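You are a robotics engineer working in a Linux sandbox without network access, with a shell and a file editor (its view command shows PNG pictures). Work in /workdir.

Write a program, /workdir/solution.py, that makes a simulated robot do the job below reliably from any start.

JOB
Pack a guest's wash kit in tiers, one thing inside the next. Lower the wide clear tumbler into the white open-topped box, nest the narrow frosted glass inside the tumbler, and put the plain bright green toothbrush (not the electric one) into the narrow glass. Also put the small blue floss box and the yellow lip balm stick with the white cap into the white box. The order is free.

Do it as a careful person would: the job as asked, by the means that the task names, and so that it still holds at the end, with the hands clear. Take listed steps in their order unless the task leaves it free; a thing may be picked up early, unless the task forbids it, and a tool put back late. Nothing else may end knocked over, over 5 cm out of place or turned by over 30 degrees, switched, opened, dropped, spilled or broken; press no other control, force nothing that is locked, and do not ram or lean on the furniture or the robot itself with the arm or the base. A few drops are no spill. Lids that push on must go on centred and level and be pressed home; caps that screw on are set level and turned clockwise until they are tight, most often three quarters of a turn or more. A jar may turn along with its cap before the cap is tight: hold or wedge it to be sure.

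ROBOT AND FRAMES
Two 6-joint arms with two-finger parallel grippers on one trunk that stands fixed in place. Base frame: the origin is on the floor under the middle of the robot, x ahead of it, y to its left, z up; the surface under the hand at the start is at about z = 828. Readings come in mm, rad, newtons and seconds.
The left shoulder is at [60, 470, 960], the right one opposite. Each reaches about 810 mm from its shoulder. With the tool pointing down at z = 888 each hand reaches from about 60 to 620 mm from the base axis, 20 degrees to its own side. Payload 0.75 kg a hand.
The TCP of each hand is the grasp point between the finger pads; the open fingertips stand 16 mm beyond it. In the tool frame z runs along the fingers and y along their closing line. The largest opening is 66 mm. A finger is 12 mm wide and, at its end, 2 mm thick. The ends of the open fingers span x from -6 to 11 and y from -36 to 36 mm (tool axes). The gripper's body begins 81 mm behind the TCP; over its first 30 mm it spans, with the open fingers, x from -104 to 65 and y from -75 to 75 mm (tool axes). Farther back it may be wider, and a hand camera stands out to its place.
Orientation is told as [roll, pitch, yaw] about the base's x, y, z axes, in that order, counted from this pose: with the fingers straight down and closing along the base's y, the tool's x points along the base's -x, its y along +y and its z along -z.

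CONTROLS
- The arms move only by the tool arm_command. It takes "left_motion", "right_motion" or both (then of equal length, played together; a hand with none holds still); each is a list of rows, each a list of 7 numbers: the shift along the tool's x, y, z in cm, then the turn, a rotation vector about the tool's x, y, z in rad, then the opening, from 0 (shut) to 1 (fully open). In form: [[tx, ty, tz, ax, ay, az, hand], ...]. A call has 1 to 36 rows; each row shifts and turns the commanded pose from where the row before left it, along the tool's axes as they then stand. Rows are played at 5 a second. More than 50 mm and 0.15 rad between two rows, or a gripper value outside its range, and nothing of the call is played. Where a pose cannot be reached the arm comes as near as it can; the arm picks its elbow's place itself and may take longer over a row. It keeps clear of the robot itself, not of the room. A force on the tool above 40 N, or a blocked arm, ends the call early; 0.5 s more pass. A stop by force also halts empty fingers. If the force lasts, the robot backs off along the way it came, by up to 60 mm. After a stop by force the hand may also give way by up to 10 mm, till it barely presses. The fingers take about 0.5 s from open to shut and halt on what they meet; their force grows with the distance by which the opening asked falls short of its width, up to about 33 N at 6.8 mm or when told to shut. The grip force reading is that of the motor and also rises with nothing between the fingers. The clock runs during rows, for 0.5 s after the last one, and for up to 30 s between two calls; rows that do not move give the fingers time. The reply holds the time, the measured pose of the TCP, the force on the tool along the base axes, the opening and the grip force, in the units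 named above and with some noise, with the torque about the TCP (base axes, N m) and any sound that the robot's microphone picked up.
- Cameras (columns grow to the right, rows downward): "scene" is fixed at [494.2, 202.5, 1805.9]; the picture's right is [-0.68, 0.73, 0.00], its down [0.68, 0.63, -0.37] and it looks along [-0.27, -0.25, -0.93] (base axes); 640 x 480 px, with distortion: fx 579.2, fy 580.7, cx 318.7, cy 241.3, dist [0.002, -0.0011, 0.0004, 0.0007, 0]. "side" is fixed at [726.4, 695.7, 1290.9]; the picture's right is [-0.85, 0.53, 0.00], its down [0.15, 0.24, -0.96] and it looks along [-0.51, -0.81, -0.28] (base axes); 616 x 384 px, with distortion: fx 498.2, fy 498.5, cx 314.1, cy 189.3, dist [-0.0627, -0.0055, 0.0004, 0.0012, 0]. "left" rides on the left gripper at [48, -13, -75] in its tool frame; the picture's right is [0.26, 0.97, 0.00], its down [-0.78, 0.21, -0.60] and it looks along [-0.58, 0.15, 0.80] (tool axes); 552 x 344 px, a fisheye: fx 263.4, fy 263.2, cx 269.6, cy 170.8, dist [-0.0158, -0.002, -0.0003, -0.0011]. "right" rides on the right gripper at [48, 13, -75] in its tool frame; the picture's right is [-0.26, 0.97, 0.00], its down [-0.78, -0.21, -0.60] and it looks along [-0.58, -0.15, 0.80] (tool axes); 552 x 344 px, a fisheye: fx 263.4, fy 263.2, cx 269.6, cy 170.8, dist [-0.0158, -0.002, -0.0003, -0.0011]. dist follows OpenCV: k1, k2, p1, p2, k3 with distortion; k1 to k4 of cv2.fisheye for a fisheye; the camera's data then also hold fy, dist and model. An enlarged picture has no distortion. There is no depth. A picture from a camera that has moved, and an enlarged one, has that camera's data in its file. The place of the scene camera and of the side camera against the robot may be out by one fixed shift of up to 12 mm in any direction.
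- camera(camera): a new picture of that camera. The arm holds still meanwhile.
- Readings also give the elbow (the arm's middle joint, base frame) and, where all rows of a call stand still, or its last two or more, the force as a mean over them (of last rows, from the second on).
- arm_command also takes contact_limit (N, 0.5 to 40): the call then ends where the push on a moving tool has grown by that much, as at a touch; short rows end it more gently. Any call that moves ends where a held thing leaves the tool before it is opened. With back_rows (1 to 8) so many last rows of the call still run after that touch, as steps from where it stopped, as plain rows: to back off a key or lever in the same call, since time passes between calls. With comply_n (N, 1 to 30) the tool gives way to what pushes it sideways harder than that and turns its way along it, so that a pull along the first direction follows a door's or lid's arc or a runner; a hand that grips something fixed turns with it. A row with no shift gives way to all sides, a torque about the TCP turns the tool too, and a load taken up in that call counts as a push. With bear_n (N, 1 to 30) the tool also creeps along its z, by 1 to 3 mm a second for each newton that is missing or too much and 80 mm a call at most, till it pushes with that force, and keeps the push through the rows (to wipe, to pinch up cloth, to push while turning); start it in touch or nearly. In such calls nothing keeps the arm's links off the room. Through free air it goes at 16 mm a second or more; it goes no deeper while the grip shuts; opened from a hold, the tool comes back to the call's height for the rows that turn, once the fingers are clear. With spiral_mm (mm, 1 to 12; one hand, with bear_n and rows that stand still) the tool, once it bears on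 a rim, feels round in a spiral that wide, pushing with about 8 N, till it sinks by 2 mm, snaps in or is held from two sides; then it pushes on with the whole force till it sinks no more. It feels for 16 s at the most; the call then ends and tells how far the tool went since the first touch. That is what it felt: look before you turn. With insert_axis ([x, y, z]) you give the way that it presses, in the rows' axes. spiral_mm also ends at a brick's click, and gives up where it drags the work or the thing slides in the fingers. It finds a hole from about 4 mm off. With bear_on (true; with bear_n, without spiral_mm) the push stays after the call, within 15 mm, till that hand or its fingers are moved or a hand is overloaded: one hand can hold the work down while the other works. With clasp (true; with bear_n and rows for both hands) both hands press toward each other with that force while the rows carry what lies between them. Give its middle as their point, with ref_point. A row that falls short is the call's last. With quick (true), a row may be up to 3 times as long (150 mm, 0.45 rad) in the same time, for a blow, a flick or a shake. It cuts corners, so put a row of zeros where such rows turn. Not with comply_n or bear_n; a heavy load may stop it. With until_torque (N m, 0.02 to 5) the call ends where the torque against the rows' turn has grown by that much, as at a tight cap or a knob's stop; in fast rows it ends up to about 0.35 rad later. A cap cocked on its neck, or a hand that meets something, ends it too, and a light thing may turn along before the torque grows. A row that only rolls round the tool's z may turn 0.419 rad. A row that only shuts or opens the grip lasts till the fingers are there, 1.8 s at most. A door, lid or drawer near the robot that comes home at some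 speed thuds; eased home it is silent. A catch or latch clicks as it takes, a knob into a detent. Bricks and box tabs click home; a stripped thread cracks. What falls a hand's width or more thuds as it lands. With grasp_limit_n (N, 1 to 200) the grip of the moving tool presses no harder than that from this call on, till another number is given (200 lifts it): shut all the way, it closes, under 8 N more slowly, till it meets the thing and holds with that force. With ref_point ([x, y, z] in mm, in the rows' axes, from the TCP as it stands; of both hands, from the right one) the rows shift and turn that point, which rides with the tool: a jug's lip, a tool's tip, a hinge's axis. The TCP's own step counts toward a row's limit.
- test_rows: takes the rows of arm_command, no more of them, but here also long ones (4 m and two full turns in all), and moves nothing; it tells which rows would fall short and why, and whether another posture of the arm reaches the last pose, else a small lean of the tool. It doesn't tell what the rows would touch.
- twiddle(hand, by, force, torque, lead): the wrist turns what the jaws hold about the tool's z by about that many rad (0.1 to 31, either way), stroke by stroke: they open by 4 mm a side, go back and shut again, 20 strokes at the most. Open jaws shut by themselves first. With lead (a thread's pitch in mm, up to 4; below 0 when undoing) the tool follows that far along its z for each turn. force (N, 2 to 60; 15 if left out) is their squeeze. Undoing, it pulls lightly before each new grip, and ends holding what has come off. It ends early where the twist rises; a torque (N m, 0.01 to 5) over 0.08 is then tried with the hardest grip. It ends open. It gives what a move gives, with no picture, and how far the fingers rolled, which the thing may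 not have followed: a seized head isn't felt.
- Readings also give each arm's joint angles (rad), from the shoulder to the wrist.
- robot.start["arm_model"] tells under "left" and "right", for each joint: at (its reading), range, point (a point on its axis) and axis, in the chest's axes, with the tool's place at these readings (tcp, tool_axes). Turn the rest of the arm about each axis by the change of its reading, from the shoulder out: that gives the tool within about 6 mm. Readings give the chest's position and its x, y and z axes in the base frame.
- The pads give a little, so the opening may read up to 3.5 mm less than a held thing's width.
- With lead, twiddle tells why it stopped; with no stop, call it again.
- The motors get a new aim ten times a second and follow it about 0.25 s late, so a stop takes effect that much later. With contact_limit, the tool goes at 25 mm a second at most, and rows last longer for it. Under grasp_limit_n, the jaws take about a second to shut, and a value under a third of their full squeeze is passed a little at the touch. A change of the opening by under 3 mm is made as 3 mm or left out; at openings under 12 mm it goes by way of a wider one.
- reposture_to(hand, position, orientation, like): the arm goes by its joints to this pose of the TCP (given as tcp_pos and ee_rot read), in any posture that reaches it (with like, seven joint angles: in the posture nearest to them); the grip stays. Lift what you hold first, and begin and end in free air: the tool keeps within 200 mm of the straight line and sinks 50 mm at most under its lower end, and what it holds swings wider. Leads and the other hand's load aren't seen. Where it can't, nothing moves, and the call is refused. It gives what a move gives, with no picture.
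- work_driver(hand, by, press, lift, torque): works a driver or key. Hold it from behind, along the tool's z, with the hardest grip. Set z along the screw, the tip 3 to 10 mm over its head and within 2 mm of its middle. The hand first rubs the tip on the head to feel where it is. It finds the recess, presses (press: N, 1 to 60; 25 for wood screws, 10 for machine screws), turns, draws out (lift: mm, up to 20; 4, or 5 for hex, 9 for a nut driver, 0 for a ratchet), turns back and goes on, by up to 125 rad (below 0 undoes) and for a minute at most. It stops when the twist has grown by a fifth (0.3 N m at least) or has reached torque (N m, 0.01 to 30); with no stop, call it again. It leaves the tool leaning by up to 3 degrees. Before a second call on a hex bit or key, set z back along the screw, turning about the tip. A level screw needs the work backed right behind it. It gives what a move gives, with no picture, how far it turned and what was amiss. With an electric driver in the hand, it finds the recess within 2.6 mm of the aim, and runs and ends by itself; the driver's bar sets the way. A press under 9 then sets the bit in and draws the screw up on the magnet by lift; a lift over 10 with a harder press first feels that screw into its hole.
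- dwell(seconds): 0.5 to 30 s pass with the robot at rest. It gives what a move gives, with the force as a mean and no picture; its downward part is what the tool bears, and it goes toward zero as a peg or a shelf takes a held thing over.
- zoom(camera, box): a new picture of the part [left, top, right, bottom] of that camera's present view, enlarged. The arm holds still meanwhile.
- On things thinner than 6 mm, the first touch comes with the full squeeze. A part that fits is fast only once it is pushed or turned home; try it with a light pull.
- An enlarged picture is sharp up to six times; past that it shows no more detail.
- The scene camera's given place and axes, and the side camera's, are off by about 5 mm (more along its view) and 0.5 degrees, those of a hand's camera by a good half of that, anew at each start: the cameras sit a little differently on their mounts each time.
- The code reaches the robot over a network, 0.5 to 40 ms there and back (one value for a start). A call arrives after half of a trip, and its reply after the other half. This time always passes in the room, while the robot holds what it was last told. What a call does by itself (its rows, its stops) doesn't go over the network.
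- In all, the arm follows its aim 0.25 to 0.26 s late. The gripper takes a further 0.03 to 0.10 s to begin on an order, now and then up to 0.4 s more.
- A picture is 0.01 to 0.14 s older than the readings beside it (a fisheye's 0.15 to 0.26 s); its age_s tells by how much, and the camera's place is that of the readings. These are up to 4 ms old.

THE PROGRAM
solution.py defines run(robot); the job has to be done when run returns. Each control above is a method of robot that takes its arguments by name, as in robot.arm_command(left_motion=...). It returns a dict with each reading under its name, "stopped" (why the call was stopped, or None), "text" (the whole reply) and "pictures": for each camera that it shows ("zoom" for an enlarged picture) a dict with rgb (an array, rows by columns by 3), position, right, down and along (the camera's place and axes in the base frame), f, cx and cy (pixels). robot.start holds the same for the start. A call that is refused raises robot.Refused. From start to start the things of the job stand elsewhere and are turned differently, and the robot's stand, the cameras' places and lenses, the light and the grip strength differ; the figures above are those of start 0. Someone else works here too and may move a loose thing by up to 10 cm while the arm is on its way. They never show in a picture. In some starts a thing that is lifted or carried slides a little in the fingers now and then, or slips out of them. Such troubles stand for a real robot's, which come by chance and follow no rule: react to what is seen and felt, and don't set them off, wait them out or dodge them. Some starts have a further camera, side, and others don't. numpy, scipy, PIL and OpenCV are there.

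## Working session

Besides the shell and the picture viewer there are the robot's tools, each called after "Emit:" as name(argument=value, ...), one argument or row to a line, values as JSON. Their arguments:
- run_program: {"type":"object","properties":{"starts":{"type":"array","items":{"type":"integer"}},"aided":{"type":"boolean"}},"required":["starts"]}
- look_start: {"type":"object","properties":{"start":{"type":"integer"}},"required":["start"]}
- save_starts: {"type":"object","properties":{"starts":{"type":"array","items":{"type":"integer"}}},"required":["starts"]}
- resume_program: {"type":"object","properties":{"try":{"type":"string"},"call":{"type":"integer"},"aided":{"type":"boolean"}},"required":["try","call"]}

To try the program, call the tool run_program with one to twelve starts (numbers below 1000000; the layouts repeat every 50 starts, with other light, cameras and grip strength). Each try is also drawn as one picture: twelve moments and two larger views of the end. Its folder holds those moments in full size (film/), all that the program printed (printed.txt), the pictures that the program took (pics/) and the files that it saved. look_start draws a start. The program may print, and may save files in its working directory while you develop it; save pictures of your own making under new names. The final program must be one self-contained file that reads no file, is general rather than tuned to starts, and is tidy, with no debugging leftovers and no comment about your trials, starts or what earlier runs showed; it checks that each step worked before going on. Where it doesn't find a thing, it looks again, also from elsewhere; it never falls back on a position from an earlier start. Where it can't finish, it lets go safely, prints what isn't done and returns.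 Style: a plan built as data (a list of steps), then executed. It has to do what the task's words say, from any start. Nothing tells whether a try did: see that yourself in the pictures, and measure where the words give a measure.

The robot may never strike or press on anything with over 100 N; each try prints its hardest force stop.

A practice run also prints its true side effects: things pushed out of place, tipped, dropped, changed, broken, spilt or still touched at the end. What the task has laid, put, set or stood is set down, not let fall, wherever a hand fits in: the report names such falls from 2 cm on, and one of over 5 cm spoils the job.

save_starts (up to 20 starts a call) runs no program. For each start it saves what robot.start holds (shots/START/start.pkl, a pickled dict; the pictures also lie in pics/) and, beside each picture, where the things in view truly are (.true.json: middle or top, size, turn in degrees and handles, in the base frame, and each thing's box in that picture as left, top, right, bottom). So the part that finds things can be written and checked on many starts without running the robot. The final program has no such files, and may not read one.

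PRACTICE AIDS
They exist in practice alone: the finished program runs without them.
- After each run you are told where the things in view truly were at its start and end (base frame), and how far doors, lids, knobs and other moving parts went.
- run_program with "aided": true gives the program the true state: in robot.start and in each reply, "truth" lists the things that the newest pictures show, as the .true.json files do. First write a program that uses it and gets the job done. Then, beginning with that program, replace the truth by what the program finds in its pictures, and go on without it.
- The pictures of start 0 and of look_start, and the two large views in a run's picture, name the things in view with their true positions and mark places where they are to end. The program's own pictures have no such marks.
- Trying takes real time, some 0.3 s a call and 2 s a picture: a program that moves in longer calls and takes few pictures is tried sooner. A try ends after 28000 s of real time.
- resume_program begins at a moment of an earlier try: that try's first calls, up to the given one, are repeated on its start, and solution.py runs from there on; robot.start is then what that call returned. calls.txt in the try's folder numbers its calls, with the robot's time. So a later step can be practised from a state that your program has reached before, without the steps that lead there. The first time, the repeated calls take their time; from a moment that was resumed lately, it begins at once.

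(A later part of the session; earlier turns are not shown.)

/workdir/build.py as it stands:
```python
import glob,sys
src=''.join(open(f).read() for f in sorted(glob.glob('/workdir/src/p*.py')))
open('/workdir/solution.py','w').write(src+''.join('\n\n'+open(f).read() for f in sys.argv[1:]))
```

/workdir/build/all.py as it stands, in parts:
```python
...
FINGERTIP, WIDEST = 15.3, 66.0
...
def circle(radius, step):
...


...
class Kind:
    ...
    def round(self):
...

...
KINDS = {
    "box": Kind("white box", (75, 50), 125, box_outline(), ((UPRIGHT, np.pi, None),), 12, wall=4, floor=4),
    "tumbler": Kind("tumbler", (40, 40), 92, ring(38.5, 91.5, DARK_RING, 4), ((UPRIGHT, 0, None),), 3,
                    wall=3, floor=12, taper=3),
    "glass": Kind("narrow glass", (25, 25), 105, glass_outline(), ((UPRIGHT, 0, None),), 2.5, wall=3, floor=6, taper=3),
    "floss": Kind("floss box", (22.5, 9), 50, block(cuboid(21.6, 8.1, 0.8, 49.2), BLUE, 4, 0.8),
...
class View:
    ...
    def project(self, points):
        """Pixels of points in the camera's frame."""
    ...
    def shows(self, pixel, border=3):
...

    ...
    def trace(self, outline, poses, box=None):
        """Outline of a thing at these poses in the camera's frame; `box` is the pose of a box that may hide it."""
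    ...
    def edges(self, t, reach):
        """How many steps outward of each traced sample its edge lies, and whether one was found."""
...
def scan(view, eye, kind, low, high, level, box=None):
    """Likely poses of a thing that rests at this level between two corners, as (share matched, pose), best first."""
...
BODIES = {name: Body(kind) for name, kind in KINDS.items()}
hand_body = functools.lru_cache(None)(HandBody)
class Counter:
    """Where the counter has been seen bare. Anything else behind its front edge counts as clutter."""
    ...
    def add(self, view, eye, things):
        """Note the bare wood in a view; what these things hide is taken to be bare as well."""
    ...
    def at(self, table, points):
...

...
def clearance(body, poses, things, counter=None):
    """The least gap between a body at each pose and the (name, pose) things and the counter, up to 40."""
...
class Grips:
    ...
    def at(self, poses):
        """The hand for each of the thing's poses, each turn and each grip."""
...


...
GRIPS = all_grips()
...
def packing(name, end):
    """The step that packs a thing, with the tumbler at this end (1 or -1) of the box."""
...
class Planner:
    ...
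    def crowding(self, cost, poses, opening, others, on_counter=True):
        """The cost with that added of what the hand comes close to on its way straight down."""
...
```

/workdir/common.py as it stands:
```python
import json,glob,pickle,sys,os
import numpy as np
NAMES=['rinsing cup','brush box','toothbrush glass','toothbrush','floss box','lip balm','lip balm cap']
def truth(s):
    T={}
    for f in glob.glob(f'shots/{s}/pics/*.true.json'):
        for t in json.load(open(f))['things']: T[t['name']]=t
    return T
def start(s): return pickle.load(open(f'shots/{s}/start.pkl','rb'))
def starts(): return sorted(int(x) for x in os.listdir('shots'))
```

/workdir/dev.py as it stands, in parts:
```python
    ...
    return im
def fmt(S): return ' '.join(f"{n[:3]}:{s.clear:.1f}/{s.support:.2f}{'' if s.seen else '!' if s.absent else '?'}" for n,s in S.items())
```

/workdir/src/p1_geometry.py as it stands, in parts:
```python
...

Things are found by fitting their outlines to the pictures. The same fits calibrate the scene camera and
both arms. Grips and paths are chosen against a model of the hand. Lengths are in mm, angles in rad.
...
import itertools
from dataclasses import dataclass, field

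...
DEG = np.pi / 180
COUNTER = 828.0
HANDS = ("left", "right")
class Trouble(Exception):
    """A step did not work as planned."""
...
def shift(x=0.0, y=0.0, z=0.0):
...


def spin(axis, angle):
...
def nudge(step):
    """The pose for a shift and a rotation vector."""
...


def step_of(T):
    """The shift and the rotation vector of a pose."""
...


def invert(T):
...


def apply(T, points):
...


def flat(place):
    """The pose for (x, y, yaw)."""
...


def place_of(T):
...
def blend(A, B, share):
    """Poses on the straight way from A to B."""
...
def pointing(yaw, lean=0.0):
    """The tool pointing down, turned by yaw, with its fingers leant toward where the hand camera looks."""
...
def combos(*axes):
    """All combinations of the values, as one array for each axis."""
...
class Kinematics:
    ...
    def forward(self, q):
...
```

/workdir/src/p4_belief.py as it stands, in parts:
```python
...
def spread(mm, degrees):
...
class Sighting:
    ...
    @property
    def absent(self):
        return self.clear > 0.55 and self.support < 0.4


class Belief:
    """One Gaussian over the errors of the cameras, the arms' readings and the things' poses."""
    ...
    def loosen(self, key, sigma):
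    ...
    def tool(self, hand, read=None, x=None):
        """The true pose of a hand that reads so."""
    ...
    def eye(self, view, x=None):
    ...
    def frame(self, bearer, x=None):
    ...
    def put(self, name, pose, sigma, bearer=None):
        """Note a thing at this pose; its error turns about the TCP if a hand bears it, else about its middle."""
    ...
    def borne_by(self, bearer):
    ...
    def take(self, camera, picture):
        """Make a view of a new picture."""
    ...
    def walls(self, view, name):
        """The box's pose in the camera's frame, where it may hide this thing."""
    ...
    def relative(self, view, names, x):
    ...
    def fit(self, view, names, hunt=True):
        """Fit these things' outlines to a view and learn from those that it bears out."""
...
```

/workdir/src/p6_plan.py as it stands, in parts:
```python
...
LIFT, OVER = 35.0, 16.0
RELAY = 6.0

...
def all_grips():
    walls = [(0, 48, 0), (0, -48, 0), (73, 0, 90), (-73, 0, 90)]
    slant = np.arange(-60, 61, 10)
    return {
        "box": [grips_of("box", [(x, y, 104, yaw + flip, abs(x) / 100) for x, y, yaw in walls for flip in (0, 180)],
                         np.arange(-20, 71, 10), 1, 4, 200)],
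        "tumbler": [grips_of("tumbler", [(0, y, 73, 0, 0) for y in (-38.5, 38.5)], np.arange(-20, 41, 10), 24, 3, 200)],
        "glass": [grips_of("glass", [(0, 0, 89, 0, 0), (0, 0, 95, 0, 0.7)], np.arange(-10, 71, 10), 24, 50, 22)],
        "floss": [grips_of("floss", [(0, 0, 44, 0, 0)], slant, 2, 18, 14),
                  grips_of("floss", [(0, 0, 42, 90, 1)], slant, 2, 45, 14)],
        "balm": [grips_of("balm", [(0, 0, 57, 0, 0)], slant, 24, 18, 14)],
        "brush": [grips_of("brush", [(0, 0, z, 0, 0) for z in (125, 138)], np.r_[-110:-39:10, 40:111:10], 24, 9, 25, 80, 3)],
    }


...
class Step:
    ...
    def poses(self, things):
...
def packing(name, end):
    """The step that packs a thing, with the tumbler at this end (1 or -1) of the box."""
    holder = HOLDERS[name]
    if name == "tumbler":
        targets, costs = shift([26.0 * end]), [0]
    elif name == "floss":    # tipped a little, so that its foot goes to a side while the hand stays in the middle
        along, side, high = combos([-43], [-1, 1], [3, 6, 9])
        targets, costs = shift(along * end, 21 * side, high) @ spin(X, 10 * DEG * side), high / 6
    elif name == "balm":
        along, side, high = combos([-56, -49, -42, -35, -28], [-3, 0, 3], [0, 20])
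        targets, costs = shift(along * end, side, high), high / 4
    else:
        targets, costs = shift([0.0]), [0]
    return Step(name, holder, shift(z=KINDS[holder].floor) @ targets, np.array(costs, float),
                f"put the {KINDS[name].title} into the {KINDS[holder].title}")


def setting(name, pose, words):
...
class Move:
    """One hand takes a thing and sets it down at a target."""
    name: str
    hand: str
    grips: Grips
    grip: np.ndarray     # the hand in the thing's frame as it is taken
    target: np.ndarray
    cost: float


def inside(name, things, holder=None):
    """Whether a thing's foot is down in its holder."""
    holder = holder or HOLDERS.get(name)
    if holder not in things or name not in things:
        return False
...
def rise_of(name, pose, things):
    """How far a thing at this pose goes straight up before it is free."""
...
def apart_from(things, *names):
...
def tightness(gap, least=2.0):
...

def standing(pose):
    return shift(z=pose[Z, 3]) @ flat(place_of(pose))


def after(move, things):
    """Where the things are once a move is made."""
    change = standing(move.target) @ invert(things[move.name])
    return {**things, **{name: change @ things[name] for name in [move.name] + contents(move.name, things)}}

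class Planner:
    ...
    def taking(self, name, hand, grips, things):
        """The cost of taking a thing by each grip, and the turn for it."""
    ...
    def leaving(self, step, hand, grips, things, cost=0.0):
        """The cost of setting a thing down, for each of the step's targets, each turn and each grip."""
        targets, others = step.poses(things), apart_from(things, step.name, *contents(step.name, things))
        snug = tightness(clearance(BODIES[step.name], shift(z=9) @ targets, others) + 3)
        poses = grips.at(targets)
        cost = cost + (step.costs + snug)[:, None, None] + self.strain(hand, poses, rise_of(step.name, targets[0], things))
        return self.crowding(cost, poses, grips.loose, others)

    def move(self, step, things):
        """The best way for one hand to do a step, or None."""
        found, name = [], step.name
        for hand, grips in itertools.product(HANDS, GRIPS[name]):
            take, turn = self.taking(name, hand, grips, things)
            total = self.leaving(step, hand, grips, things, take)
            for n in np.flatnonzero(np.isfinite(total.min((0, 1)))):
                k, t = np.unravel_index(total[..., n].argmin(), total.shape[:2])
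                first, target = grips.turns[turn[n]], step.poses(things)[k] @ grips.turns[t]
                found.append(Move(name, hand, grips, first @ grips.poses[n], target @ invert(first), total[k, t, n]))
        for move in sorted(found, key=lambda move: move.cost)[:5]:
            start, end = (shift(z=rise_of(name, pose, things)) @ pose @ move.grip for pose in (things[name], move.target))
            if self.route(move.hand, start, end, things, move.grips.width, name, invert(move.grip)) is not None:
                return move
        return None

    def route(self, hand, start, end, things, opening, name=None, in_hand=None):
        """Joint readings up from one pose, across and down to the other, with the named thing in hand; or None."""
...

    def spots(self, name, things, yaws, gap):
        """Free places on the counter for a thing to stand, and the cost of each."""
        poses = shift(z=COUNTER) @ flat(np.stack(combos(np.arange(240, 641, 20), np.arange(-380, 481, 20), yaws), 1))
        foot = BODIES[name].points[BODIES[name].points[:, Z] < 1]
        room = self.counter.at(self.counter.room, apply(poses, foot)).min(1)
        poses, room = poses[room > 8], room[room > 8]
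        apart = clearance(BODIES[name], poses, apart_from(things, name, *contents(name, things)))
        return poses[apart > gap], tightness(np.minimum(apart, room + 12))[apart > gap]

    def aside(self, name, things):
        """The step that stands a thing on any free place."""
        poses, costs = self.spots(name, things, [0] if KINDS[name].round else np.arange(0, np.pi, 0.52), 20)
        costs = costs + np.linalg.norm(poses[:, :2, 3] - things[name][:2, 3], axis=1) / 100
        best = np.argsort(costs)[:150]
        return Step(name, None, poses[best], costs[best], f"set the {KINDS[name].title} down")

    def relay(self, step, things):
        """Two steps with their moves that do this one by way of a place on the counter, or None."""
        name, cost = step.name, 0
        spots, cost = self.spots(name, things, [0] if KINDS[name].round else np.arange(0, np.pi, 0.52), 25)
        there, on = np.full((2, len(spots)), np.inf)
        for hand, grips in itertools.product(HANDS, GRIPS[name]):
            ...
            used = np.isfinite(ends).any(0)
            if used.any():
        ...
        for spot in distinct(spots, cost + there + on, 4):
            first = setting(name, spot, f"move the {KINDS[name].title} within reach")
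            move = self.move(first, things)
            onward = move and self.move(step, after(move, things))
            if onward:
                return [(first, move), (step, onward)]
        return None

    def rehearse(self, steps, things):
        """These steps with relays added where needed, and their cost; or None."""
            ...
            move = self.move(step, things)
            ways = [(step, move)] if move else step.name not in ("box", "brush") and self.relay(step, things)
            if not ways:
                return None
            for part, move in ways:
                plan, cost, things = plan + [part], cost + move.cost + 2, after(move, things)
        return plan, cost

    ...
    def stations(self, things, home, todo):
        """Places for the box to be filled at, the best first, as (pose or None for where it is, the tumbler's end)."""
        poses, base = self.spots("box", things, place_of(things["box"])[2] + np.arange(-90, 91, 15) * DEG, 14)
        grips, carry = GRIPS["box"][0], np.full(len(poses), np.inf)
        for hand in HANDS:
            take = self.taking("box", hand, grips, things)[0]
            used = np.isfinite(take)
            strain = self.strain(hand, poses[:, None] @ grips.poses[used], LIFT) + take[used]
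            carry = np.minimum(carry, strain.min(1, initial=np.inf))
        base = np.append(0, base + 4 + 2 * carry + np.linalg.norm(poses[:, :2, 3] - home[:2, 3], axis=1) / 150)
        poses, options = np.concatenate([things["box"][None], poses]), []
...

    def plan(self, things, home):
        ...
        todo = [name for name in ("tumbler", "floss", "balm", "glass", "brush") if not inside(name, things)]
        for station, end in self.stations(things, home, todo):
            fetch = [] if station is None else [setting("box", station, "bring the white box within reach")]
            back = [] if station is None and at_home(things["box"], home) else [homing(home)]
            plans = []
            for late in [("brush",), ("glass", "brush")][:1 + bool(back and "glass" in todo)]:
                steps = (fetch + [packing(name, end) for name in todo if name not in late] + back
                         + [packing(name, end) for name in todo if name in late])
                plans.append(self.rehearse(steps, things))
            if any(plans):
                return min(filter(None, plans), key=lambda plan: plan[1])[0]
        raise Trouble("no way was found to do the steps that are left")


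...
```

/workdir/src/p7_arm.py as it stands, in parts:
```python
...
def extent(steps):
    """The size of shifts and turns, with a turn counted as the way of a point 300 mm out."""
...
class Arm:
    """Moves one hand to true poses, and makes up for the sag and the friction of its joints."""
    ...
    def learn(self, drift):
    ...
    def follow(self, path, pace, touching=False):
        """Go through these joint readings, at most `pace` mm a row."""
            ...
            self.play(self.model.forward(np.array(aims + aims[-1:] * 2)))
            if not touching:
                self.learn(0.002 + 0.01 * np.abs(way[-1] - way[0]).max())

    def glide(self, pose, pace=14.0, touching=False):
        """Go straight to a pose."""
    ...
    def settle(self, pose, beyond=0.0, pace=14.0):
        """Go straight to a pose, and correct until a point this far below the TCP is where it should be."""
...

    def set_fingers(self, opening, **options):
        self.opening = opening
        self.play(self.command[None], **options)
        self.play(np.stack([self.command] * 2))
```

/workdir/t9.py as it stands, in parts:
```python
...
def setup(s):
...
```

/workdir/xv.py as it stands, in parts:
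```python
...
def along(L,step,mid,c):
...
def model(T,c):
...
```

```bash
cd /workdir; python3 - <<'E'
s=open('src/p6_plan.py').read()
s=s.replace("RELAY = 6.0","RELAY = 7.0")
s=s.replace('''        along, side, high = combos([-56, -49, -42, -35, -28], [-3, 0, 3], [0, 20])
        targets, costs = shift(along * end, side, high), high / 4''','''        along, side = combos([-56, -49, -42, -35, -28], [-3, 0, 3])
        targets, costs = shift(along * end, side), 0 * side''')
s=s.replace('''        snug = tightness(clearance(BODIES[step.name], shift(z=9) @ targets, others) + 3)
''','''        gap = clearance(BODIES[step.name], shift(z=9) @ targets, others)
        snug = tightness(np.maximum(gap, 0) + 4 if step.holder else gap, 3)
''')
s=s.replace('''    def spots(self, name, things, yaws, gap):
        """Free places on the counter for a thing to stand, and the cost of each."""
''','''    def spots(self, name, things):
        """Free places on the counter for a thing to stand, and the cost of each."""
        yaws = [0] if KINDS[name].round else place_of(things[name])[2] + np.arange(-90, 91, 15) * DEG
''')
s=s.replace("return poses[apart > gap], tightness(np.minimum(apart, room + 12))[apart > gap]","return poses[apart > 16], tightness(np.minimum(apart, room + 12))[apart > 16]")
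s=s.replace("self.spots(name, things, [0] if KINDS[name].round else np.arange(0, np.pi, 0.52), 20)","self.spots(name, things)")
s=s.replace('''        name, cost = step.name, 0
        spots, cost = self.spots(name, things, [0] if KINDS[name].round else np.arange(0, np.pi, 0.52), 25)
''','''        name = step.name
        spots, cost = self.spots(name, things)
        cost = 2 * cost + sum(np.linalg.norm(spots[:, :2, 3] - T[:2, 3], axis=1) for T in (things[name], step.poses(things)[0])) / 400
''')
s=s.replace('''step.name not in ("box", "brush") and self.relay''','''step.name != "brush" and self.relay''')
s=s.replace('''self.spots("box", things, place_of(things["box"])[2] + np.arange(-90, 91, 15) * DEG, 14)''','''self.spots("box", things)''')
s=s.replace('''            take = self.taking("box", hand, grips, things)[0]
            used = np.isfinite(take)
            strain = self.strain(hand, poses[:, None] @ grips.poses[used], LIFT) + take[used]
            carry = np.minimum(carry, strain.min(1, initial=np.inf))
''','''            take = np.minimum(self.taking("box", hand, grips, things)[0], RELAY + grips.cost)
            carry = np.minimum(carry, (self.strain(hand, poses[:, None] @ grips.poses, LIFT) + take).min(1))
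''')
s=s.replace("plan, cost, things = plan + [part], cost + move.cost + 2, after(move, things)","plan, cost, things = plan + [part], cost + move.cost + 4, after(move, things)")
s=s.replace('''        for station, end in self.stations(things, home, todo):
''','''        plans = []
        for station, end in self.stations(things, home, todo):
''').replace('''            plans = []
            for late''','''            for late''').replace('''                plans.append(self.rehearse(steps, things))
            if any(plans):
                return min(filter(None, plans), key=lambda plan: plan[1])[0]
        raise Trouble("no way was found to do the steps that are left")
''','''                plans += filter(None, [self.rehearse(steps, things)])
            if len(plans) > 2:
                break
        if not plans:
            raise Trouble("no way was found to do the steps that are left")
        return min(plans, key=lambda plan: plan[1])[0]
''')
open('src/p6_plan.py','w').write(s)

s=open('src/p7_arm.py').read()
s=s.replace('''            if not touching:
                self.learn(0.002 + 0.01 * np.abs(way[-1] - way[0]).max())''','''            if not touching:
                self.learn(0.002 + 0.01 * np.abs(way[-1] - way[0]).max())''')
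open('src/p7_arm.py','w').write(s)
E
cat > src/p8_job.py <<'E'


# ---------------------------------------------------------------- looking

SEARCH = (180, -420), (780, 420)
SIDE = {"left": 1, "right": -1}


def parked(hand):
    return shift(300, 480 * SIDE[hand], 1140) @ pointing(0)


def lookouts(hand):
    """Poses from which a hand's camera sees the counter, each from another side."""
    side = SIDE[hand]
    return [shift(x, y * side, z) @ pointing(yaw * side * DEG, lean * DEG) @ spin(X, roll * side * DEG) for x, y, z, yaw, lean, roll
            in ((300, 250, 1130, -45, 0, 0), (300, 40, 1100, 5, -5, 10), (440, 200, 1100, -80, 5, 15), (320, 330, 1120, 0, -10, 0))]


def on_level(name, mm, degrees):
    """The doubt about a thing that rests on a known level."""
    return spread((mm, mm, 0), (0, 0, 0 if KINDS[name].round and name != "brush" else degrees))


class Eyes:
    """Keeps the belief true to the pictures."""

    def __init__(self, robot, belief, counter):
        self.robot, self.belief, self.counter, self.scene = robot, belief, counter, None
        for hand in HANDS:
            belief.fit(belief.take(hand, robot.start["pictures"][hand]), ["fingers"])

    def view(self, camera):
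        view = self.belief.take(camera, self.robot.camera(camera=camera)["pictures"][camera])
        if camera == "scene":
            self.scene = view
        return view

    def zoom(self, name, pose):
        """An enlarged scene picture of a thing at this pose, or None where that lies outside the view."""
        scene, kind = self.scene, KINDS[name]
        point = apply(invert(self.belief.eye(scene)), (pose @ kind.middle)[None, :3, 3])[0]
        pixel, size = scene.project(point), np.array([scene.width, scene.height])
        if not scene.shows(pixel, -15):
            return None
        half = size / size[0] * max(54, 1.4 * (kind.radius + 30) * scene.lens["f"] / point[Z])
        middle = np.clip(pixel, half, size - half)
        box = [int(v) for v in (*(middle - half), *(middle + half))]
        return self.belief.take("scene", self.robot.zoom(camera="scene", box=box)["pictures"]["zoom"])

    def search(self, view, name, low, high):
        """Likely poses of a thing on the counter, where no other thing is."""
        others = apart_from(self.belief.things(), name)
        return [(share, pose) for share, pose in scan(view, self.belief.eye(view), KINDS[name], low, high, COUNTER,
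                                                      self.belief.walls(view, name))
                if share > 0.4 and clearance(BODIES[name], pose[None], others)[0] > -1.5]

    def adopt(self, view, name, pose):
        self.belief.put(name, pose, on_level(name, 30, 15))
        if not self.belief.fit(view, [name], hunt=False)[name].seen:
            del self.belief.anchors[name]

    def find(self, name):
        """Look for a thing in the scene picture, and make sure of the likely places in enlarged ones."""
        likely, close = self.search(self.scene, name, *SEARCH), []
        for share, pose in likely[:4]:
            view = self.zoom(name, pose) if share > likely[0][0] - 0.15 else None
            if view:
                middle = (pose @ KINDS[name].middle)[:2, 3]
                close += [(*item, view) for item in self.search(view, name, middle - 12, middle + 12)]
        if close:
            share, pose, view = max(close, key=lambda item: item[0])
            if share > 0.55:
                self.adopt(view, name, pose)

    def find_from(self, hand, names):
        """Look for things in a hand's picture."""
        view = self.view(hand)
        self.belief.fit(view, list(self.belief.things()))
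        for name in names:
            found = self.search(view, name, *SEARCH)
            if found and found[0][0] > 0.65:
                self.adopt(view, name, found[0][1])
        self.counter.add(view, self.belief.eye(view), self.belief.things())

    def refit(self, view, name):
        """How a thing shows in a view, allowing for a nudge."""
        sighting = self.belief.fit(view, [name])[name]
        if not sighting.seen and sighting.clear > 0.25:
            mean, cov = self.belief.mean.copy(), self.belief.cov.copy()
            self.belief.loosen(name, spread(6, 8) if self.belief.anchors[name].bearer in HANDS else on_level(name, 6, 6))
            second = self.belief.fit(view, [name])[name]
            if second.seen and second.support > 0.7:
                return second
            self.belief.mean, self.belief.cov = mean, cov
        return sighting

    def gone(self, name):
        """Whether the scene camera shows that a thing is not where it was."""
        view = self.zoom(name, self.belief.pose(name))
        return bool(view) and self.refit(view, name).missing

    def glance(self, hand, *names):
        """Look with a hand's camera and learn from it. A named thing on the counter that has gone is a trouble."""
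        view = self.view(hand)
        sightings = self.belief.fit(view, list(self.belief.things()))
        for name in names:
            if not sightings[name].seen:
                sightings[name] = self.refit(view, name)
        for name in self.belief.borne_by(None):
            sighting = sightings[name]
            if not sighting.seen and (name in names or sighting.missing):
                second = self.zoom(name, self.belief.pose(name))
                second = second and self.refit(second, name)
                if second and second.missing or name in names and sighting.missing and not (second and second.seen):
                    del self.belief.anchors[name]
                    raise Trouble(f"the {KINDS[name].title} is not where it was")
        return sightings


# ---------------------------------------------------------------- the job

class Job:
    def __init__(self, robot):
        self.belief, self.counter = Belief(robot.start), Counter()
        self.eyes, self.planner = Eyes(robot, self.belief, self.counter), Planner(self.belief, self.counter)
        self.arms = {hand: Arm(robot, self.belief, hand) for hand in HANDS}
        self.home, self.held, self.calibrated = None, None, False

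    def load(self, hand):
        """The thing in a hand and its pose there."""
        for name in self.belief.borne_by(hand):
            return name, invert(self.arms[hand].pose) @ self.belief.pose(name)
        return None, None

    def travel(self, hand, pose, *watched):
        """Go to a pose by a clear way, with a look at the watched things shortly before it."""
        arm = self.arms[hand]
        path = self.planner.route(hand, arm.pose, pose, self.belief.things(), arm.width, *self.load(hand))
        if path is None:
            raise Trouble(f"the {hand} hand has no clear way")
        pace = 20 if self.belief.borne_by(hand) else 34
        left = np.linalg.norm(self.belief.tool(hand, arm.model.forward(path))[:, :3, 3] - pose[:3, 3], axis=1)
        split = np.argmax(left < 60)
        if watched and left[0] > 100:
            arm.follow(path[:split], pace)
            self.eyes.glance(hand, *watched)
            path = path[split:]
        arm.follow(path, pace)

    def park(self, *hands):
        for hand in hands:
            if np.linalg.norm((self.arms[hand].pose - parked(hand))[:3, 3]) > 50:
                self.travel(hand, parked(hand))

    def survey(self):
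        """Find every thing whose place is not known, first with the scene camera and then with the hands'."""
        belief, eyes = self.belief, self.eyes
        self.park(*HANDS)
        scene = eyes.view("scene")
        for name in KINDS:
            if name in belief.borne_by(None) and eyes.gone(name):
                del belief.anchors[name]
        for name in KINDS:
            if name not in belief.anchors:
                eyes.find(name)
        self.counter.add(scene, belief.eye(scene), belief.things())
        for hand in HANDS:
            for pose in lookouts(hand):
                lost = [name for name in KINDS if name not in belief.anchors]
                if lost or not self.calibrated:
                    self.travel(hand, pose)
                    eyes.find_from(hand, lost)
            self.park(hand)
        self.calibrated = True
        lost = [KINDS[name].title for name in KINDS if name not in belief.anchors]
        if lost:
            raise Trouble("not found: " + ", ".join(lost))

    def pick(self, move):
        """Take a thing, lift it, and make sure that it came along."""
        arm, belief, name = self.arms[move.hand], self.belief, move.name

        def above(z):
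            return shift(z=z) @ belief.pose(name) @ move.grip

        rise = rise_of(name, belief.pose(name), belief.things())
        self.park(*set(HANDS) - {move.hand})
        arm.set_fingers(move.grips.ready)
        self.travel(move.hand, above(rise + 10), name)
        self.eyes.glance(move.hand, name)
        arm.settle(above(rise - 3))
        self.eyes.glance(move.hand, name)
        if arm.lower(above(0), 12) > 7:
            raise Trouble(f"the fingers met something above the {KINDS[name].title}")
        arm.settle(above(0))
        if name == "box" and self.home is None:
            self.home = belief.pose("box")
        arm.set_fingers(0, grasp_limit_n=move.grips.force)
        belief.put(name, belief.pose(name), spread(2, 3), move.hand)
        self.held = move
        self.check_hold()
        arm.glide(shift(z=rise) @ arm.pose)
        self.check_hold()
        if self.eyes.glance(move.hand, name)[name].missing and name != "glass":
            raise Trouble(f"the {KINDS[name].title} does not sit in the fingers as it should")

    def check_hold(self):
        move = self.held
        if not max(0.8, move.grips.width - 6) < self.arms[move.hand].width < move.grips.width + 3.5:
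            raise Trouble(f"the {KINDS[move.name].title} is not in the fingers")

    def aim(self, step):
        """The target for the held thing as it now sits in the fingers, in its holder's frame; or None."""
        hand, things = self.held.hand, self.belief.things()
        grips = replace(self.held.grips, poses=invert(self.load(hand)[1])[None], cost=np.zeros(1))
        targets = step.poses(things)[:, None] @ grips.turns
        cost = self.planner.leaving(step, hand, grips, things)[..., 0] + extent(step_of(invert(self.held.target) @ targets)) / 60
        if not np.isfinite(cost).any():
            return None
        self.held.target = targets[np.unravel_index(cost.argmin(), cost.shape)]
        return invert(self.belief.frame(step.holder)) @ self.held.target

    def place(self, step):
        """Set the held thing down, let go and draw the hand back."""
        move, belief, name = self.held, self.belief, step.name
        arm, watched = self.arms[move.hand], [name] + ["box"] * bool(step.holder)
        target = self.aim(step)
        if target is None:
            raise Trouble(f"there is no room to {step.words}")

        def above(z):
            return shift(z=z) @ belief.frame(step.holder) @ target @ invert(self.load(move.hand)[1])

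        rise = rise_of(name, move.target, belief.things())
        self.travel(move.hand, above(rise + 6), *watched)
        for _ in range(2):
            belief.loosen(name, spread(1.5, 2))
            self.eyes.glance(move.hand, *watched)
            self.check_hold()
            arm.settle(above(rise), KINDS[name].height * 0.7)
        if step.holder:
            if arm.lower(above(rise - OVER - 14), 10) > 7:
                raise Trouble(f"the {KINDS[name].title} caught on a rim")
            arm.settle(above(rise - OVER - 24))
        short = arm.lower(above(8), 25) + 8
        if short < 15:
            short = arm.lower(above(-6), 5, 4.5) - 6
        if short > (24 if name in ("floss", "balm") and step.holder else 9):
            raise Trouble(f"the {KINDS[name].title} did not go all the way down")
        self.check_hold()
        level = belief.frame(step.holder)[Z, 3] + KINDS[step.holder].floor if step.holder else COUNTER
        pose = shift(z=level) @ flat(place_of(belief.pose(name)))
        arm.set_fingers(move.grips.loose if step.holder and name != "brush" else move.grips.ready)
        belief.put(name, pose, on_level(name, 3, 3), step.holder)
        self.held = None
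        arm.glide(above_free(arm.pose, belief.things()))
        self.eyes.glance(move.hand, name)

    def do(self, step):
        move = self.planner.move(step, self.belief.things())
        if move is None:
            raise Trouble(f"no hand can {step.words}")
        self.pick(move)
        self.place(step)

    def back_off(self):
        """After a trouble: open fingers that have lost their hold, and lift the hands clear."""
        if self.held:
            try:
                self.check_hold()
            except Trouble:
                self.arms[self.held.hand].set_fingers(self.held.grips.ready)
                del self.belief.anchors[self.held.name]
                self.held = None
        for hand, arm in self.arms.items():
            name = self.load(hand)[0]
            if name:
                arm.glide(shift(z=rise_of(name, self.belief.pose(name), self.belief.things())) @ arm.pose)
            elif arm.pose[Z, 3] < COUNTER + 150:
                arm.glide(above_free(arm.pose, self.belief.things()))

    def attempt(self):
        self.back_off()
        self.survey()
        if self.held:
            self.place(self.planner.aside(self.held.name, self.belief.things()))
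        things = self.belief.things()
        plan = self.planner.plan(things, things["box"] if self.home is None else self.home)
        print("Plan:", "; ".join(step.words for step in plan))
        for step in plan:
            self.do(step)
        self.park(*HANDS)


def above_free(pose, things):
    """The pose straight above this one at which the fingertips are clear of what stands under them."""
    tops = [(pose_ @ KINDS[name].middle)[Z, 3] * 2 - pose_[Z, 3] for name, pose_ in things.items()
            if np.linalg.norm((pose_ @ KINDS[name].middle)[:2, 3] - pose[:2, 3]) < max(KINDS[name].half) + 25]
    return shift(z=max([pose[Z, 3] + LIFT] + [top + FINGERTIP + 15 for top in tops]) - pose[Z, 3]) @ pose


def run(robot):
    job = Job(robot)
    for _ in range(10):
        try:
            job.attempt()
            return
        except Trouble as trouble:
            print("Trouble:", trouble)
E
python3 - <<'E'
s=open('/workdir/src/p7_arm.py').read()
s=s.replace('''    def set_fingers(self, opening, **options):
        self.opening = opening
''','''    def lower(self, pose, stage, give=7.0):
        """Go down to a pose in stages until the hand falls behind by `give`. Returns how far it stays above the pose."""
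        start = self.pose
        count = int(max(start[Z, 3] - pose[Z, 3], 0) / stage) + 1
        for aim in blend(start, pose, np.arange(1, count + 1) / count):
            self.glide(aim, touching=True)
            behind = self.pose[Z, 3] - aim[Z, 3]
            if behind > give:
                break
            if give > 5:
                self.learn(0.002)
        return self.pose[Z, 3] - pose[Z, 3]

    def set_fingers(self, opening, **options):
        self.opening = opening
        self.doubt[:, 0, 0] += 0.005 ** 2
''')
open('/workdir/src/p7_arm.py','w').write(s)
s=open('/workdir/src/p4_belief.py').read()
s=s.replace('''    def absent(self):
        return self.clear > 0.55 and self.support < 0.4''','''    def missing(self):
        return self.clear > 0.4 and self.support < 0.35''')
open('/workdir/src/p4_belief.py','w').write(s)
s=open('/workdir/src/p1_geometry.py').read()
s=s.replace("from dataclasses import dataclass, field","from dataclasses import dataclass, replace")
open('/workdir/src/p1_geometry.py','w').write(s)
E
sed -i 's/s.absent/s.missing/' dev.py
cat > dbg.py <<'E'
import time as _time, traceback as _tb, builtins as _bi
_TN={'box':'brush box','tumbler':'rinsing cup','glass':'toothbrush glass','floss':'floss box','balm':'lip balm','brush':'toothbrush'}
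_log=open('log.txt','w'); _S={'n':0,'T':{},'call':0,'t':0,'pic':0}
np.set_printoptions(suppress=True,precision=1,linewidth=200)
def _L(*a): _bi.print(f"[{_S['call']} {_S['t']:.0f}s]",*a,file=_log,flush=True)
def print(*a):
    _L('>>',*a)
    if not a[0].startswith('Plan'): _bi.print(f"[{_S['call']}]",*a)
class _R:
    def __init__(s,r): s.r=r; s.start=r.start; s.Refused=r.Refused
    def __getattr__(s,k):
        def f(**kw):
            r=getattr(s.r,k)(**kw); _S['call']+=1; _S['t']=r.get('clock',_S['t']); _S['T']={t['name']:t for t in r.get('truth',[])} or _S['T']
            if k=='arm_command':
                h='left' if 'left_motion' in kw else 'right'; _S['F']=r[h+'_contact_force']
                if r['stopped']: _L('STOP',r['stopped'])
                for line in r['text'].split('\n'):
                    if any(w in line for w in ('sound','heard','thud','short','reach')): _L('TEXT',line[:200])
            return r
        return f
def _fmt(S): return ' '.join(f"{n[:3]}:{s.clear:.1f}/{s.support:.2f}{'' if s.seen else '!' if s.missing else '?'}" for n,s in S.items() if s.clear>.2)
_fit=Belief.fit
def _fit2(b,v,names,hunt=True):
    before={n:(invert(b.eye(v))@b.pose(n)@KINDS[n].middle)[:3,3] for n in names if n in KINDS}
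    S=_fit(b,v,names,hunt)
    if 'fingers' in names: return S
    jump=max([np.linalg.norm((invert(b.eye(v))@b.pose(n)@KINDS[n].middle)[:3,3]-p) for n,p in before.items() if S[n].seen]+[0])
    k=2 if v.camera!='scene' else 1
    im=cv2.resize(np.ascontiguousarray(v.lens['rgb'][...,::-1]),None,fx=k,fy=k,interpolation=cv2.INTER_CUBIC)
    for n,T in zip(names,b.relative(v,names,b.mean)):
        t=v.trace(KINDS[n].outline,T[None],b.walls(v,n)); o,f=v.edges(t,2)
        for p,c,ff,oo in zip(t.pixel,t.clear,f,o):
            if abs(p).max()<5000: cv2.circle(im,tuple(int(a) for a in np.round((p+.5)*k-.5)),k,(0,255,255) if ff and abs(oo)<1.2 else (0,0,255) if c else (255,128,0),-1)
    cv2.imwrite(f"f{_S['call']:03d}.jpg",im,[cv2.IMWRITE_JPEG_QUALITY,80])
    held=[n for n in names if b.anchors[n].bearer in HANDS]; x=''
    for n in held:
        T=b.pose(n); t=_S['T'].get(_TN[n]); x+=f" held {(T@KINDS[n].middle)[:3,3]} tilt {np.arccos(np.clip(T[2,2],-1,1))/DEG:.1f}"+(f" true {t['centre']} {t['tilt']}" if t else '')
    _L('  fit',v.camera[0],_fmt(S),f'jump {jump:.1f}',x); return S
Belief.fit=_fit2
def _wrap(cls,name,before=None,after=None):
    old=getattr(cls,name)
    def new(s,*a,**k):
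        if before: before(s,*a,**k)
        r=old(s,*a,**k)
        if after: after(s,r,*a,**k)
        return r
    setattr(cls,name,new)
_wrap(Job,'pick',lambda s,m:_L('PICK',m.name,m.hand,f'lean {np.arccos(-m.grip[2,2])/DEG:.0f} cost {m.cost:.1f} from',s.belief.pose(m.name)[:3,3],'to',m.target[:3,3]))
_wrap(Job,'place',lambda s,st:_L('PLACE',st.words))
_wrap(Arm,'lower',None,lambda s,r,pose,*a,**k:_L('  lower',(s.pose-pose)[:3,3],'F',_S['F']))
_wrap(Arm,'settle',None,lambda s,r,pose,*a,**k:_L('  settle',(s.pose-pose)[:3,3],f"{np.linalg.norm(step_of(invert(pose)@s.pose)[3:])/DEG:.1f}"))
_wrap(Arm,'set_fingers',None,lambda s,r,o,**k:_L('  fingers',o,'->',s.width))
_run=run
def run(robot):
    t0=_time.time()
    try: _run(_R(robot))
    finally: _L('END real %.0f cpu %.0f'%(_time.time()-t0,_time.process_time()))
E
python3 build.py dbg.py; python3 -c "import solution"; rm -f log.txt
```

```text
(no output)
```

Emit:
run_program(
  starts=[12,14],
  aided=true,
)

```text
start 12: the program ran to its end; ended at 331 s after 93 calls; force stops 0; side effects: none; picture: runs/009_start12/film.png
truly, at the start (base frame, mm): rinsing cup middle [356.0, -31.0, 874.0], turned -126.0 degrees; brush box middle [513.0, -63.0, 890.0], turned -60.0 degrees; toothbrush glass middle [561.0, -216.0, 881.0], turned 126.0 degrees; toothbrush middle [284.0, -120.0, 833.0], turned -90.0 degrees; floss box middle [285.0, 56.0, 853.0], turned 33.0 degrees; lip balm middle [330.0, -210.0, 856.0], turned -90.0 degrees; lip balm cap middle [330.0, -210.0, 881.0], turned -90.0 degrees; ultraviolet box lid middle [584.0, 370.0, 885.0], turned to -0.0 degrees (shut 0.0, open 100.0); battery tester test button middle [546.0, 566.0, 851.0], slid to -0.0 (shut 0.0, open 3.0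); ultraviolet box start button middle [513.0, 290.0, 861.0], slid to -0.0 (shut 0.0, open 3.0); ultraviolet box middle [566.0, 370.0, 853.0], turned -90.0 degrees; rechargeable battery middle [530.0, 650.0, 853.0], turned -80.0 degrees; battery tester middle [580.0, 570.0, 848.0], turned -84.0 degrees; rechargeable battery middle [550.0, 685.0, 853.0], turned -80.0 degrees; soap dispenser pump middle [638.0, 170.0, 988.0], slid to -0.0 (shut 0.0, open 14.0)
truly, at the end (base frame, mm): rinsing cup middle [356.0, -31.0, 874.0], turned -126.0 degrees; brush box middle [513.0, -63.0, 890.0], turned -60.0 degrees; toothbrush glass middle [561.0, -216.0, 881.0], turned 126.0 degrees; toothbrush middle [284.0, -120.0, 833.0], turned -90.0 degrees; floss box middle [285.0, 56.0, 853.0], turned 33.0 degrees; lip balm middle [330.0, -210.0, 856.0], turned -90.0 degrees; lip balm cap middle [330.0, -210.0, 881.0], turned -90.0 degrees; ultraviolet box lid middle [584.0, 370.0, 885.0], turned to -0.0 degrees (shut 0.0, open 100.0); ultraviolet box start button middle [513.0, 290.0, 861.0], slid to -0.0 (shut 0.0, open 3.0); rechargeable battery middle [530.0, 650.0, 853.0], turned -80.0 degrees; ultraviolet box middle [566.0, 370.0, 853.0], turned -90.0 degrees; battery tester middle [580.0, 570.0, 848.0], turned -84.0 degrees; rechargeable battery middle [550.0, 685.0, 853.0], turned -80.0 degrees; basin tap lever middle [675.0, -675.0, 1027.0], turned to -0.0 degrees (shut 0.0, open 26.0)
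truly, parts that move: ultraviolet box lid turns from 0 (shut) to 100 (open) degrees: -0 at the start, -0 to -0 on the way, -0 at the end; battery tester test button slides from 0 (shut) to 3 (open) mm: -0 at the start, -0 to -0 on the way, -0 at the end; ultraviolet box start button slides from 0 (shut) to 3 (open) mm: -0 at the start, -0 to -0 on the way, -0 at the end; soap dispenser pump slides from 0 (shut) to 14 (open) mm: -0 at the start, -0 to -0 on the way, -0 at the end; basin tap lever turns from 0 (shut) to 26 (open) degrees: -0 at the start, -0 to -0 on the way, -0 at the end; battery charger power switch turns from 0 (shut) to 12 (open) degrees: -0 at the start, -0 to -0 on the way, -0 at the end
[30] Trouble: no way was found to do the steps that are left
[37] Trouble: no way was found to do the steps that are left
[44] Trouble: no way was found to do the steps that are left
[51] Trouble: no way was found to do the steps that are left
[58] Trouble: no way was found to do the steps that are left
[65] Trouble: no way was found to do the steps that are left
[72] Trouble: no way was found to do the steps that are left
[79] Trouble: no way was found to do the steps that are left
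[86] Trouble: no way was found to do the steps that are left
[93] Trouble: no way was found to do the steps that are left

start 14: the program ran to its end; ended at 325 s after 96 calls; force stops 0; side effects: none; picture: runs/009_start14/film.png
truly, at the start (base frame, mm): rinsing cup middle [400.0, 255.0, 874.0], turned 44.0 degrees; brush box middle [355.0, 82.0, 890.0], turned -21.0 degrees; toothbrush glass middle [590.0, -97.0, 881.0], turned -47.0 degrees; toothbrush middle [284.0, -20.0, 833.0], turned -90.0 degrees; floss box middle [251.0, 316.0, 853.0], turned 170.0 degrees; lip balm middle [330.0, -110.0, 856.0], turned -90.0 degrees; lip balm cap middle [330.0, -110.0, 881.0], turned -90.0 degrees; soap dispenser pump middle [638.0, 270.0, 988.0], slid to -0.0 (shut 0.0, open 14.0); cleaning sponge middle [550.0, 240.0, 843.0]; ultraviolet box start button middle [513.0, 390.0, 861.0], slid to -0.0 (shut 0.0, open 3.0)
truly, at the end (base frame, mm): rinsing cup middle [400.0, 255.0, 874.0], turned 44.0 degrees; brush box middle [355.0, 82.0, 890.0], turned -21.0 degrees; toothbrush glass middle [590.0, -97.0, 881.0], turned -47.0 degrees; toothbrush middle [284.0, -20.0, 833.0], turned -90.0 degrees; floss box middle [251.0, 316.0, 853.0], turned 170.0 degrees; lip balm middle [330.0, -110.0, 856.0], turned -90.0 degrees; ultraviolet box start button middle [513.0, 390.0, 861.0], slid to -0.0 (shut 0.0, open 3.0); ultraviolet box lid middle [584.0, 470.0, 885.0], turned to -0.0 degrees (shut 0.0, open 100.0); ultraviolet box middle [566.0, 470.0, 853.0], turned -90.0 degrees; basin tap lever middle [675.0, -575.0, 1027.0], turned to -0.0 degrees (shut 0.0, open 26.0); battery tester test button middle [546.0, 666.0, 851.0], slid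 to -0.0 (shut 0.0, open 3.0); soap dispenser pump middle [638.0, 270.0, 988.0], slid to -0.0 (shut 0.0, open 14.0); lip balm cap middle [330.0, -110.0, 881.0], turned -90.0 degrees
truly, parts that move: soap dispenser pump slides from 0 (shut) to 14 (open) mm: -0 at the start, -0 to -0 on the way, -0 at the end; ultraviolet box start button slides from 0 (shut) to 3 (open) mm: -0 at the start, -0 to -0 on the way, -0 at the end; ultraviolet box lid turns from 0 (shut) to 100 (open) degrees: -0 at the start, -0 to -0 on the way, -0 at the end; battery tester test button slides from 0 (shut) to 3 (open) mm: -0 at the start, -0 to -0 on the way, -0 at the end; basin tap lever turns from 0 (shut) to 26 (open) degrees: -0 at the start, -0 to -0 on the way, -0 at the end
[33] Trouble: no way was found to do the steps that are left
[40] Trouble: no way was found to do the steps that are left
[47] Trouble: no way was found to do the steps that are left
[54] Trouble: no way was found to do the steps that are left
[61] Trouble: no way was found to do the steps that are left
[68] Trouble: no way was found to do the steps that are left
[75] Trouble: no way was found to do the steps that are left
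[82] Trouble: no way was found to do the steps that are left
[89] Trouble: no way was found to do the steps that are left
[96] Trouble: no way was found to do the steps that are left
```

```bash
cd /workdir; python3 - <<'E'
s=open('dbg.py').read()
s=s.replace("_run=run\n","""import pickle as _pk
def _dump(s,things,home):
    _pk.dump(dict(mean=s.belief.mean,counter=s.counter.__dict__,things=things,home=home,arms={h:a.__dict__ for h,a in s.belief.arms.items()}),open(f"plan{_S['call']:03d}.pkl",'wb'))
_wrap(Planner,'plan',_dump)
_run=run
""")
open('dbg.py','w').write(s)
E
python3 t9.py 12 14; head -32 runs/009_start12/log.txt
```

```text
12 36s no way was found to do the steps that are left
14 31s no way was found to do the steps that are left
[4 7s]   fit s box:1.0/1.00 jump 2.3 
[5 7s]   fit s tum:1.0/0.93 jump 0.4 
[6 7s]   fit s gla:1.0/0.95 jump 0.3 
[8 7s]   fit s flo:1.0/0.94 jump 0.3 
[10 7s]   fit s bal:1.0/0.88 jump 0.8 
[12 7s]   fit s bru:1.0/0.86 jump 1.2 
[14 17s]   fit l box:1.0/1.00 tum:0.4/0.92 flo:0.5/0.97 bru:0.2/0.57? jump 29.3 
[16 22s]   fit l box:0.6/0.89 tum:1.0/0.95 flo:1.0/0.96 bal:1.0/0.81 bru:0.5/0.97 jump 7.4 
[18 28s]   fit l box:1.0/0.74 tum:1.0/0.67 gla:1.0/0.56 flo:1.0/0.78 bal:1.0/0.94 bru:0.5/0.14! jump 1.2 
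[20 34s]   fit l tum:0.9/0.63 flo:1.0/0.72 bru:0.5/0.75 jump 1.0 
[23 40s]   fit r box:1.0/0.88 tum:0.6/0.94 gla:0.5/0.60? bal:1.0/0.91 bru:1.0/0.95 jump 31.6 
[25 45s]   fit r box:1.0/0.87 tum:1.0/0.98 gla:1.0/0.55? flo:1.0/0.96 bal:1.0/0.88 bru:1.0/0.98 jump 6.5 
[27 51s]   fit r box:0.8/0.93 tum:0.8/0.80 gla:1.0/0.84 flo:0.3/0.88 bru:1.0/0.89 jump 2.0 
[29 57s]   fit r box:0.3/0.65 tum:1.0/0.93 gla:0.7/0.53? flo:1.0/0.83 bal:1.0/0.94 bru:0.6/0.94 jump 1.4 
[30 60s] >> Trouble: no way was found to do the steps that are left
[32 60s]   fit s box:1.0/1.00 jump 0.7 
[33 60s]   fit s tum:1.0/0.95 jump 0.2 
[34 60s]   fit s gla:1.0/0.95 jump 0.3 
[35 60s]   fit s flo:1.0/0.94 jump 0.1 
[36 60s]   fit s bal:1.0/0.83 jump 0.1 
[37 60s]   fit s bru:1.0/0.85 jump 0.3 
[37 60s] >> Trouble: no way was found to do the steps that are left
[39 60s]   fit s box:1.0/1.00 jump 0.4 
[40 60s]   fit s tum:1.0/0.95 jump 0.1 
[41 60s]   fit s gla:1.0/0.93 jump 0.1 
[42 60s]   fit s flo:1.0/0.94 jump 0.1 
[43 60s]   fit s bal:1.0/0.85 jump 0.1 
[44 60s]   fit s bru:1.0/0.85 jump 0.2 
[44 60s] >> Trouble: no way was found to do the steps that are left
[46 60s]   fit s box:1.0/1.00 jump 0.3 
[47 60s]   fit s tum:1.0/0.95 jump 0.1 
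[48 60s]   fit s gla:1.0/0.93 jump 0.1 
```

```bash
cd /workdir; python3 t10.py 12 2>&1 | cut -c1-260; python3 - <<'E'
from t9 import *
b,c,th=setup(12); P=Planner(b,c)
th['tumbler']=th['box']@shift(26,0,4); th['floss']=th['box']@shift(-43,21,4)
for n in ('floss','balm'):
    st=packing(n,1); g=GRIPS[n][0]; poses=g.at(st.poses(th)); 
    print(n,P.crowding(np.zeros(poses.shape[:3]),poses,g.loose,apart_from(th,n),False).min((1,2)))
    print([clearance(hand_body(24),poses,[(o,th[o])]).max((1,2)) for o in ('box','tumbler')])
E
```

```text
12 12 2s take box [np.float64(2.1), np.float64(1.4)]
   [ 440. -220.  -75.] 1  box r30:2 tum r0:3 flo r0:8 balm FAIL [((2.9), (inf)), ((0.7), (inf))] gla r20:4 box r30:3 bru r70:3
   [ 440. -220.  -75.] -1  box r30:2 tum r0:3 flo r0:8 balm FAIL [((2.9), (inf)), ((0.7), (inf))] gla r20:4 box r20:3 bru r70:3
   [ 460. -180.  -90.] -1  box r30:2 tum r0:3 flo r0:8 balm FAIL [((2.3), (inf)), ((0.5), (inf))] gla r20:4 box r20:3 bru r70:3
floss [ inf 4.96 2.84  inf 4.96 2.84]
[array([0.15, 2.42, 4.23, 0.15, 2.42, 4.23]), array([24.26, 24.16, 24.06, 24.26, 24.16, 24.06])]
balm [ inf  inf  inf  inf  inf  inf 5.04 6.   6.   5.04 6.   6.   5.04 6.   6.  ]
[array([5.06, 6.78, 5.06, 5.06, 7.82, 5.06, 5.06, 7.82, 5.06, 5.06, 7.82, 5.06, 5.06, 7.82, 5.06]), array([37.36, 37.78, 37.36, 30.42, 30.87, 30.42, 23.48, 23.99, 23.48, 16.57, 17.13, 16.57,  9.67, 10.32,  9.67])]
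```

```bash
cd /workdir; python3 - <<'E'
s=open('src/p6_plan.py').read()
s=s.replace('''def standing(pose):
    return shift(z=pose[Z, 3]) @ flat(place_of(pose))


def after(move, things):
    """Where the things are once a move is made."""
    change = standing(move.target) @ invert(things[move.name])
''','''def resting(pose, holder, things):
    """How a thing comes to stand that is let go at this pose."""
    return shift(z=things[holder][Z, 3] + KINDS[holder].floor if holder else COUNTER) @ flat(place_of(pose))


def after(move, things):
    """Where the things are once a move is made."""
    change = resting(move.target, move.step.holder, things) @ invert(things[move.name])
''')
s=s.replace('''    """One hand takes a thing and sets it down at a target."""
    name: str
''','''    """One hand takes a thing and sets it down at a target."""
    step: Step
''').replace('''    target: np.ndarray
    cost: float

''','''    target: np.ndarray
    cost: float

    @property
    def name(self):
        return self.step.name

''',1)
s=s.replace("found.append(Move(name, hand,","found.append(Move(step, hand,")
s=s.replace('''        return self.crowding(cost, poses, grips.loose, others)

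    def move''','''        return self.crowding(cost, poses, grips.loose, [item for item in others if not (item[0] in SMALL and inside(item[0], things))])

    def move''')
s=s.replace('''"""Two steps with their moves that do this one''','''"""Two moves that do a step''').replace("return [(first, move), (step, onward)]","return [move, onward]")
s=s.replace('''            first = setting(name, spot, f"move the {KINDS[name].title} within reach")
            move = self.move(first, things)''','''            move = self.move(setting(name, spot, f"pass the {KINDS[name].title} on by way of the counter"), things)''')
s=s.replace('''            ways = [(step, move)] if move''','''            moves = [move] if move''').replace('''            if not ways:
                return None
            for part, move in ways:
                plan, cost, things = plan + [part],''','''            if not moves:
                return None
            for move in moves:
                plan, cost, things = plan + [move.step],''')
s=s.replace('[(0, 0, 57, 0, 0)], slant','[(0, 0, 58, 0, 0)], slant')
open('src/p6_plan.py','w').write(s)
s=open('src/p2_things.py').read()
s+='SMALL = ("floss", "balm")\n'
open('src/p2_things.py','w').write(s)
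s=open('src/p8_job.py').read()
s=s.replace('''        level = belief.frame(step.holder)[Z, 3] + KINDS[step.holder].floor if step.holder else COUNTER
        pose = shift(z=level) @ flat(place_of(belief.pose(name)))
''','''        pose = resting(belief.pose(name), step.holder, belief.things())
''').replace('name in ("floss", "balm") and','name in SMALL and')
open('src/p8_job.py','w').write(s)
E
export OMP_NUM_THREADS=1 OPENBLAS_NUM_THREADS=1; (timeout 570 python3 t9.py 0 6 12 14 18 > v/o1.txt 2>&1 & timeout 570 python3 t9.py 31 1 11 24 > v/o2.txt 2>&1; wait); cat v/o1.txt v/o2.txt; python3 build.py dbg.py
```

```text
0 8s box@440,240,87 l20:2 | tum l0:3 | flo l0:7 | bal l20:6 | gla@420,100 r40:2 | gla l10:4 | box@502,63,-3 l20:2 | bru r70:4
6 24s box@440,20,18 r50:3 | box@480,320,48 l10:2 | tum l0:3 | flo l0:6 | bal@360,0 r10:1 | bal l10:4 | gla@380,20 r20:2 | gla l10:4 | box@593,-5,78 l40:6 | bru r70:4
12 6s box@440,-220,-74 r30:2 | tum r0:3 | flo r0:8 | bal r10:4 | gla r20:4 | box@513,-63,-59 r20:3 | bru r70:3
14 5s tum l0:3 | flo l0:7 | bal l20:7 | gla r40:6 | bru l70:3
18 9s no way was found to do the steps that are left
31 16s box@420,-240,-21 r30:2 | tum@380,0 l10:2 | tum r0:3 | flo@360,0 l20:2 | flo r0:7 | bal r10:5 | gla r20:5 | box@601,-132,48 r20:5 | bru r70:4
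1 11s box@360,240,-96 l10:2 | tum l0:3 | flo l0:10 | bal@320,0 r10:1 | bal l10:4 | gla@340,40 r20:2 | gla l10:3 | box@444,19,-171 l20:3 | bru r70:3
11 29s box@400,100,-77 l40:3 | tum l0:3 | flo l0:7 | bal@340,20 r20:2 | bal l10:5 | gla@380,-80 r0:2 | gla l30:4 | box@577,48,-2 l30:5 | bru l70:4
24 11s box@400,60,-101 l40:3 | tum l10:4 | flo l0:6 | bal@340,160 r50:4 | bal l0:5 | gla r30:7 | box@570,20,-66 l40:6 | bru r70:3
```

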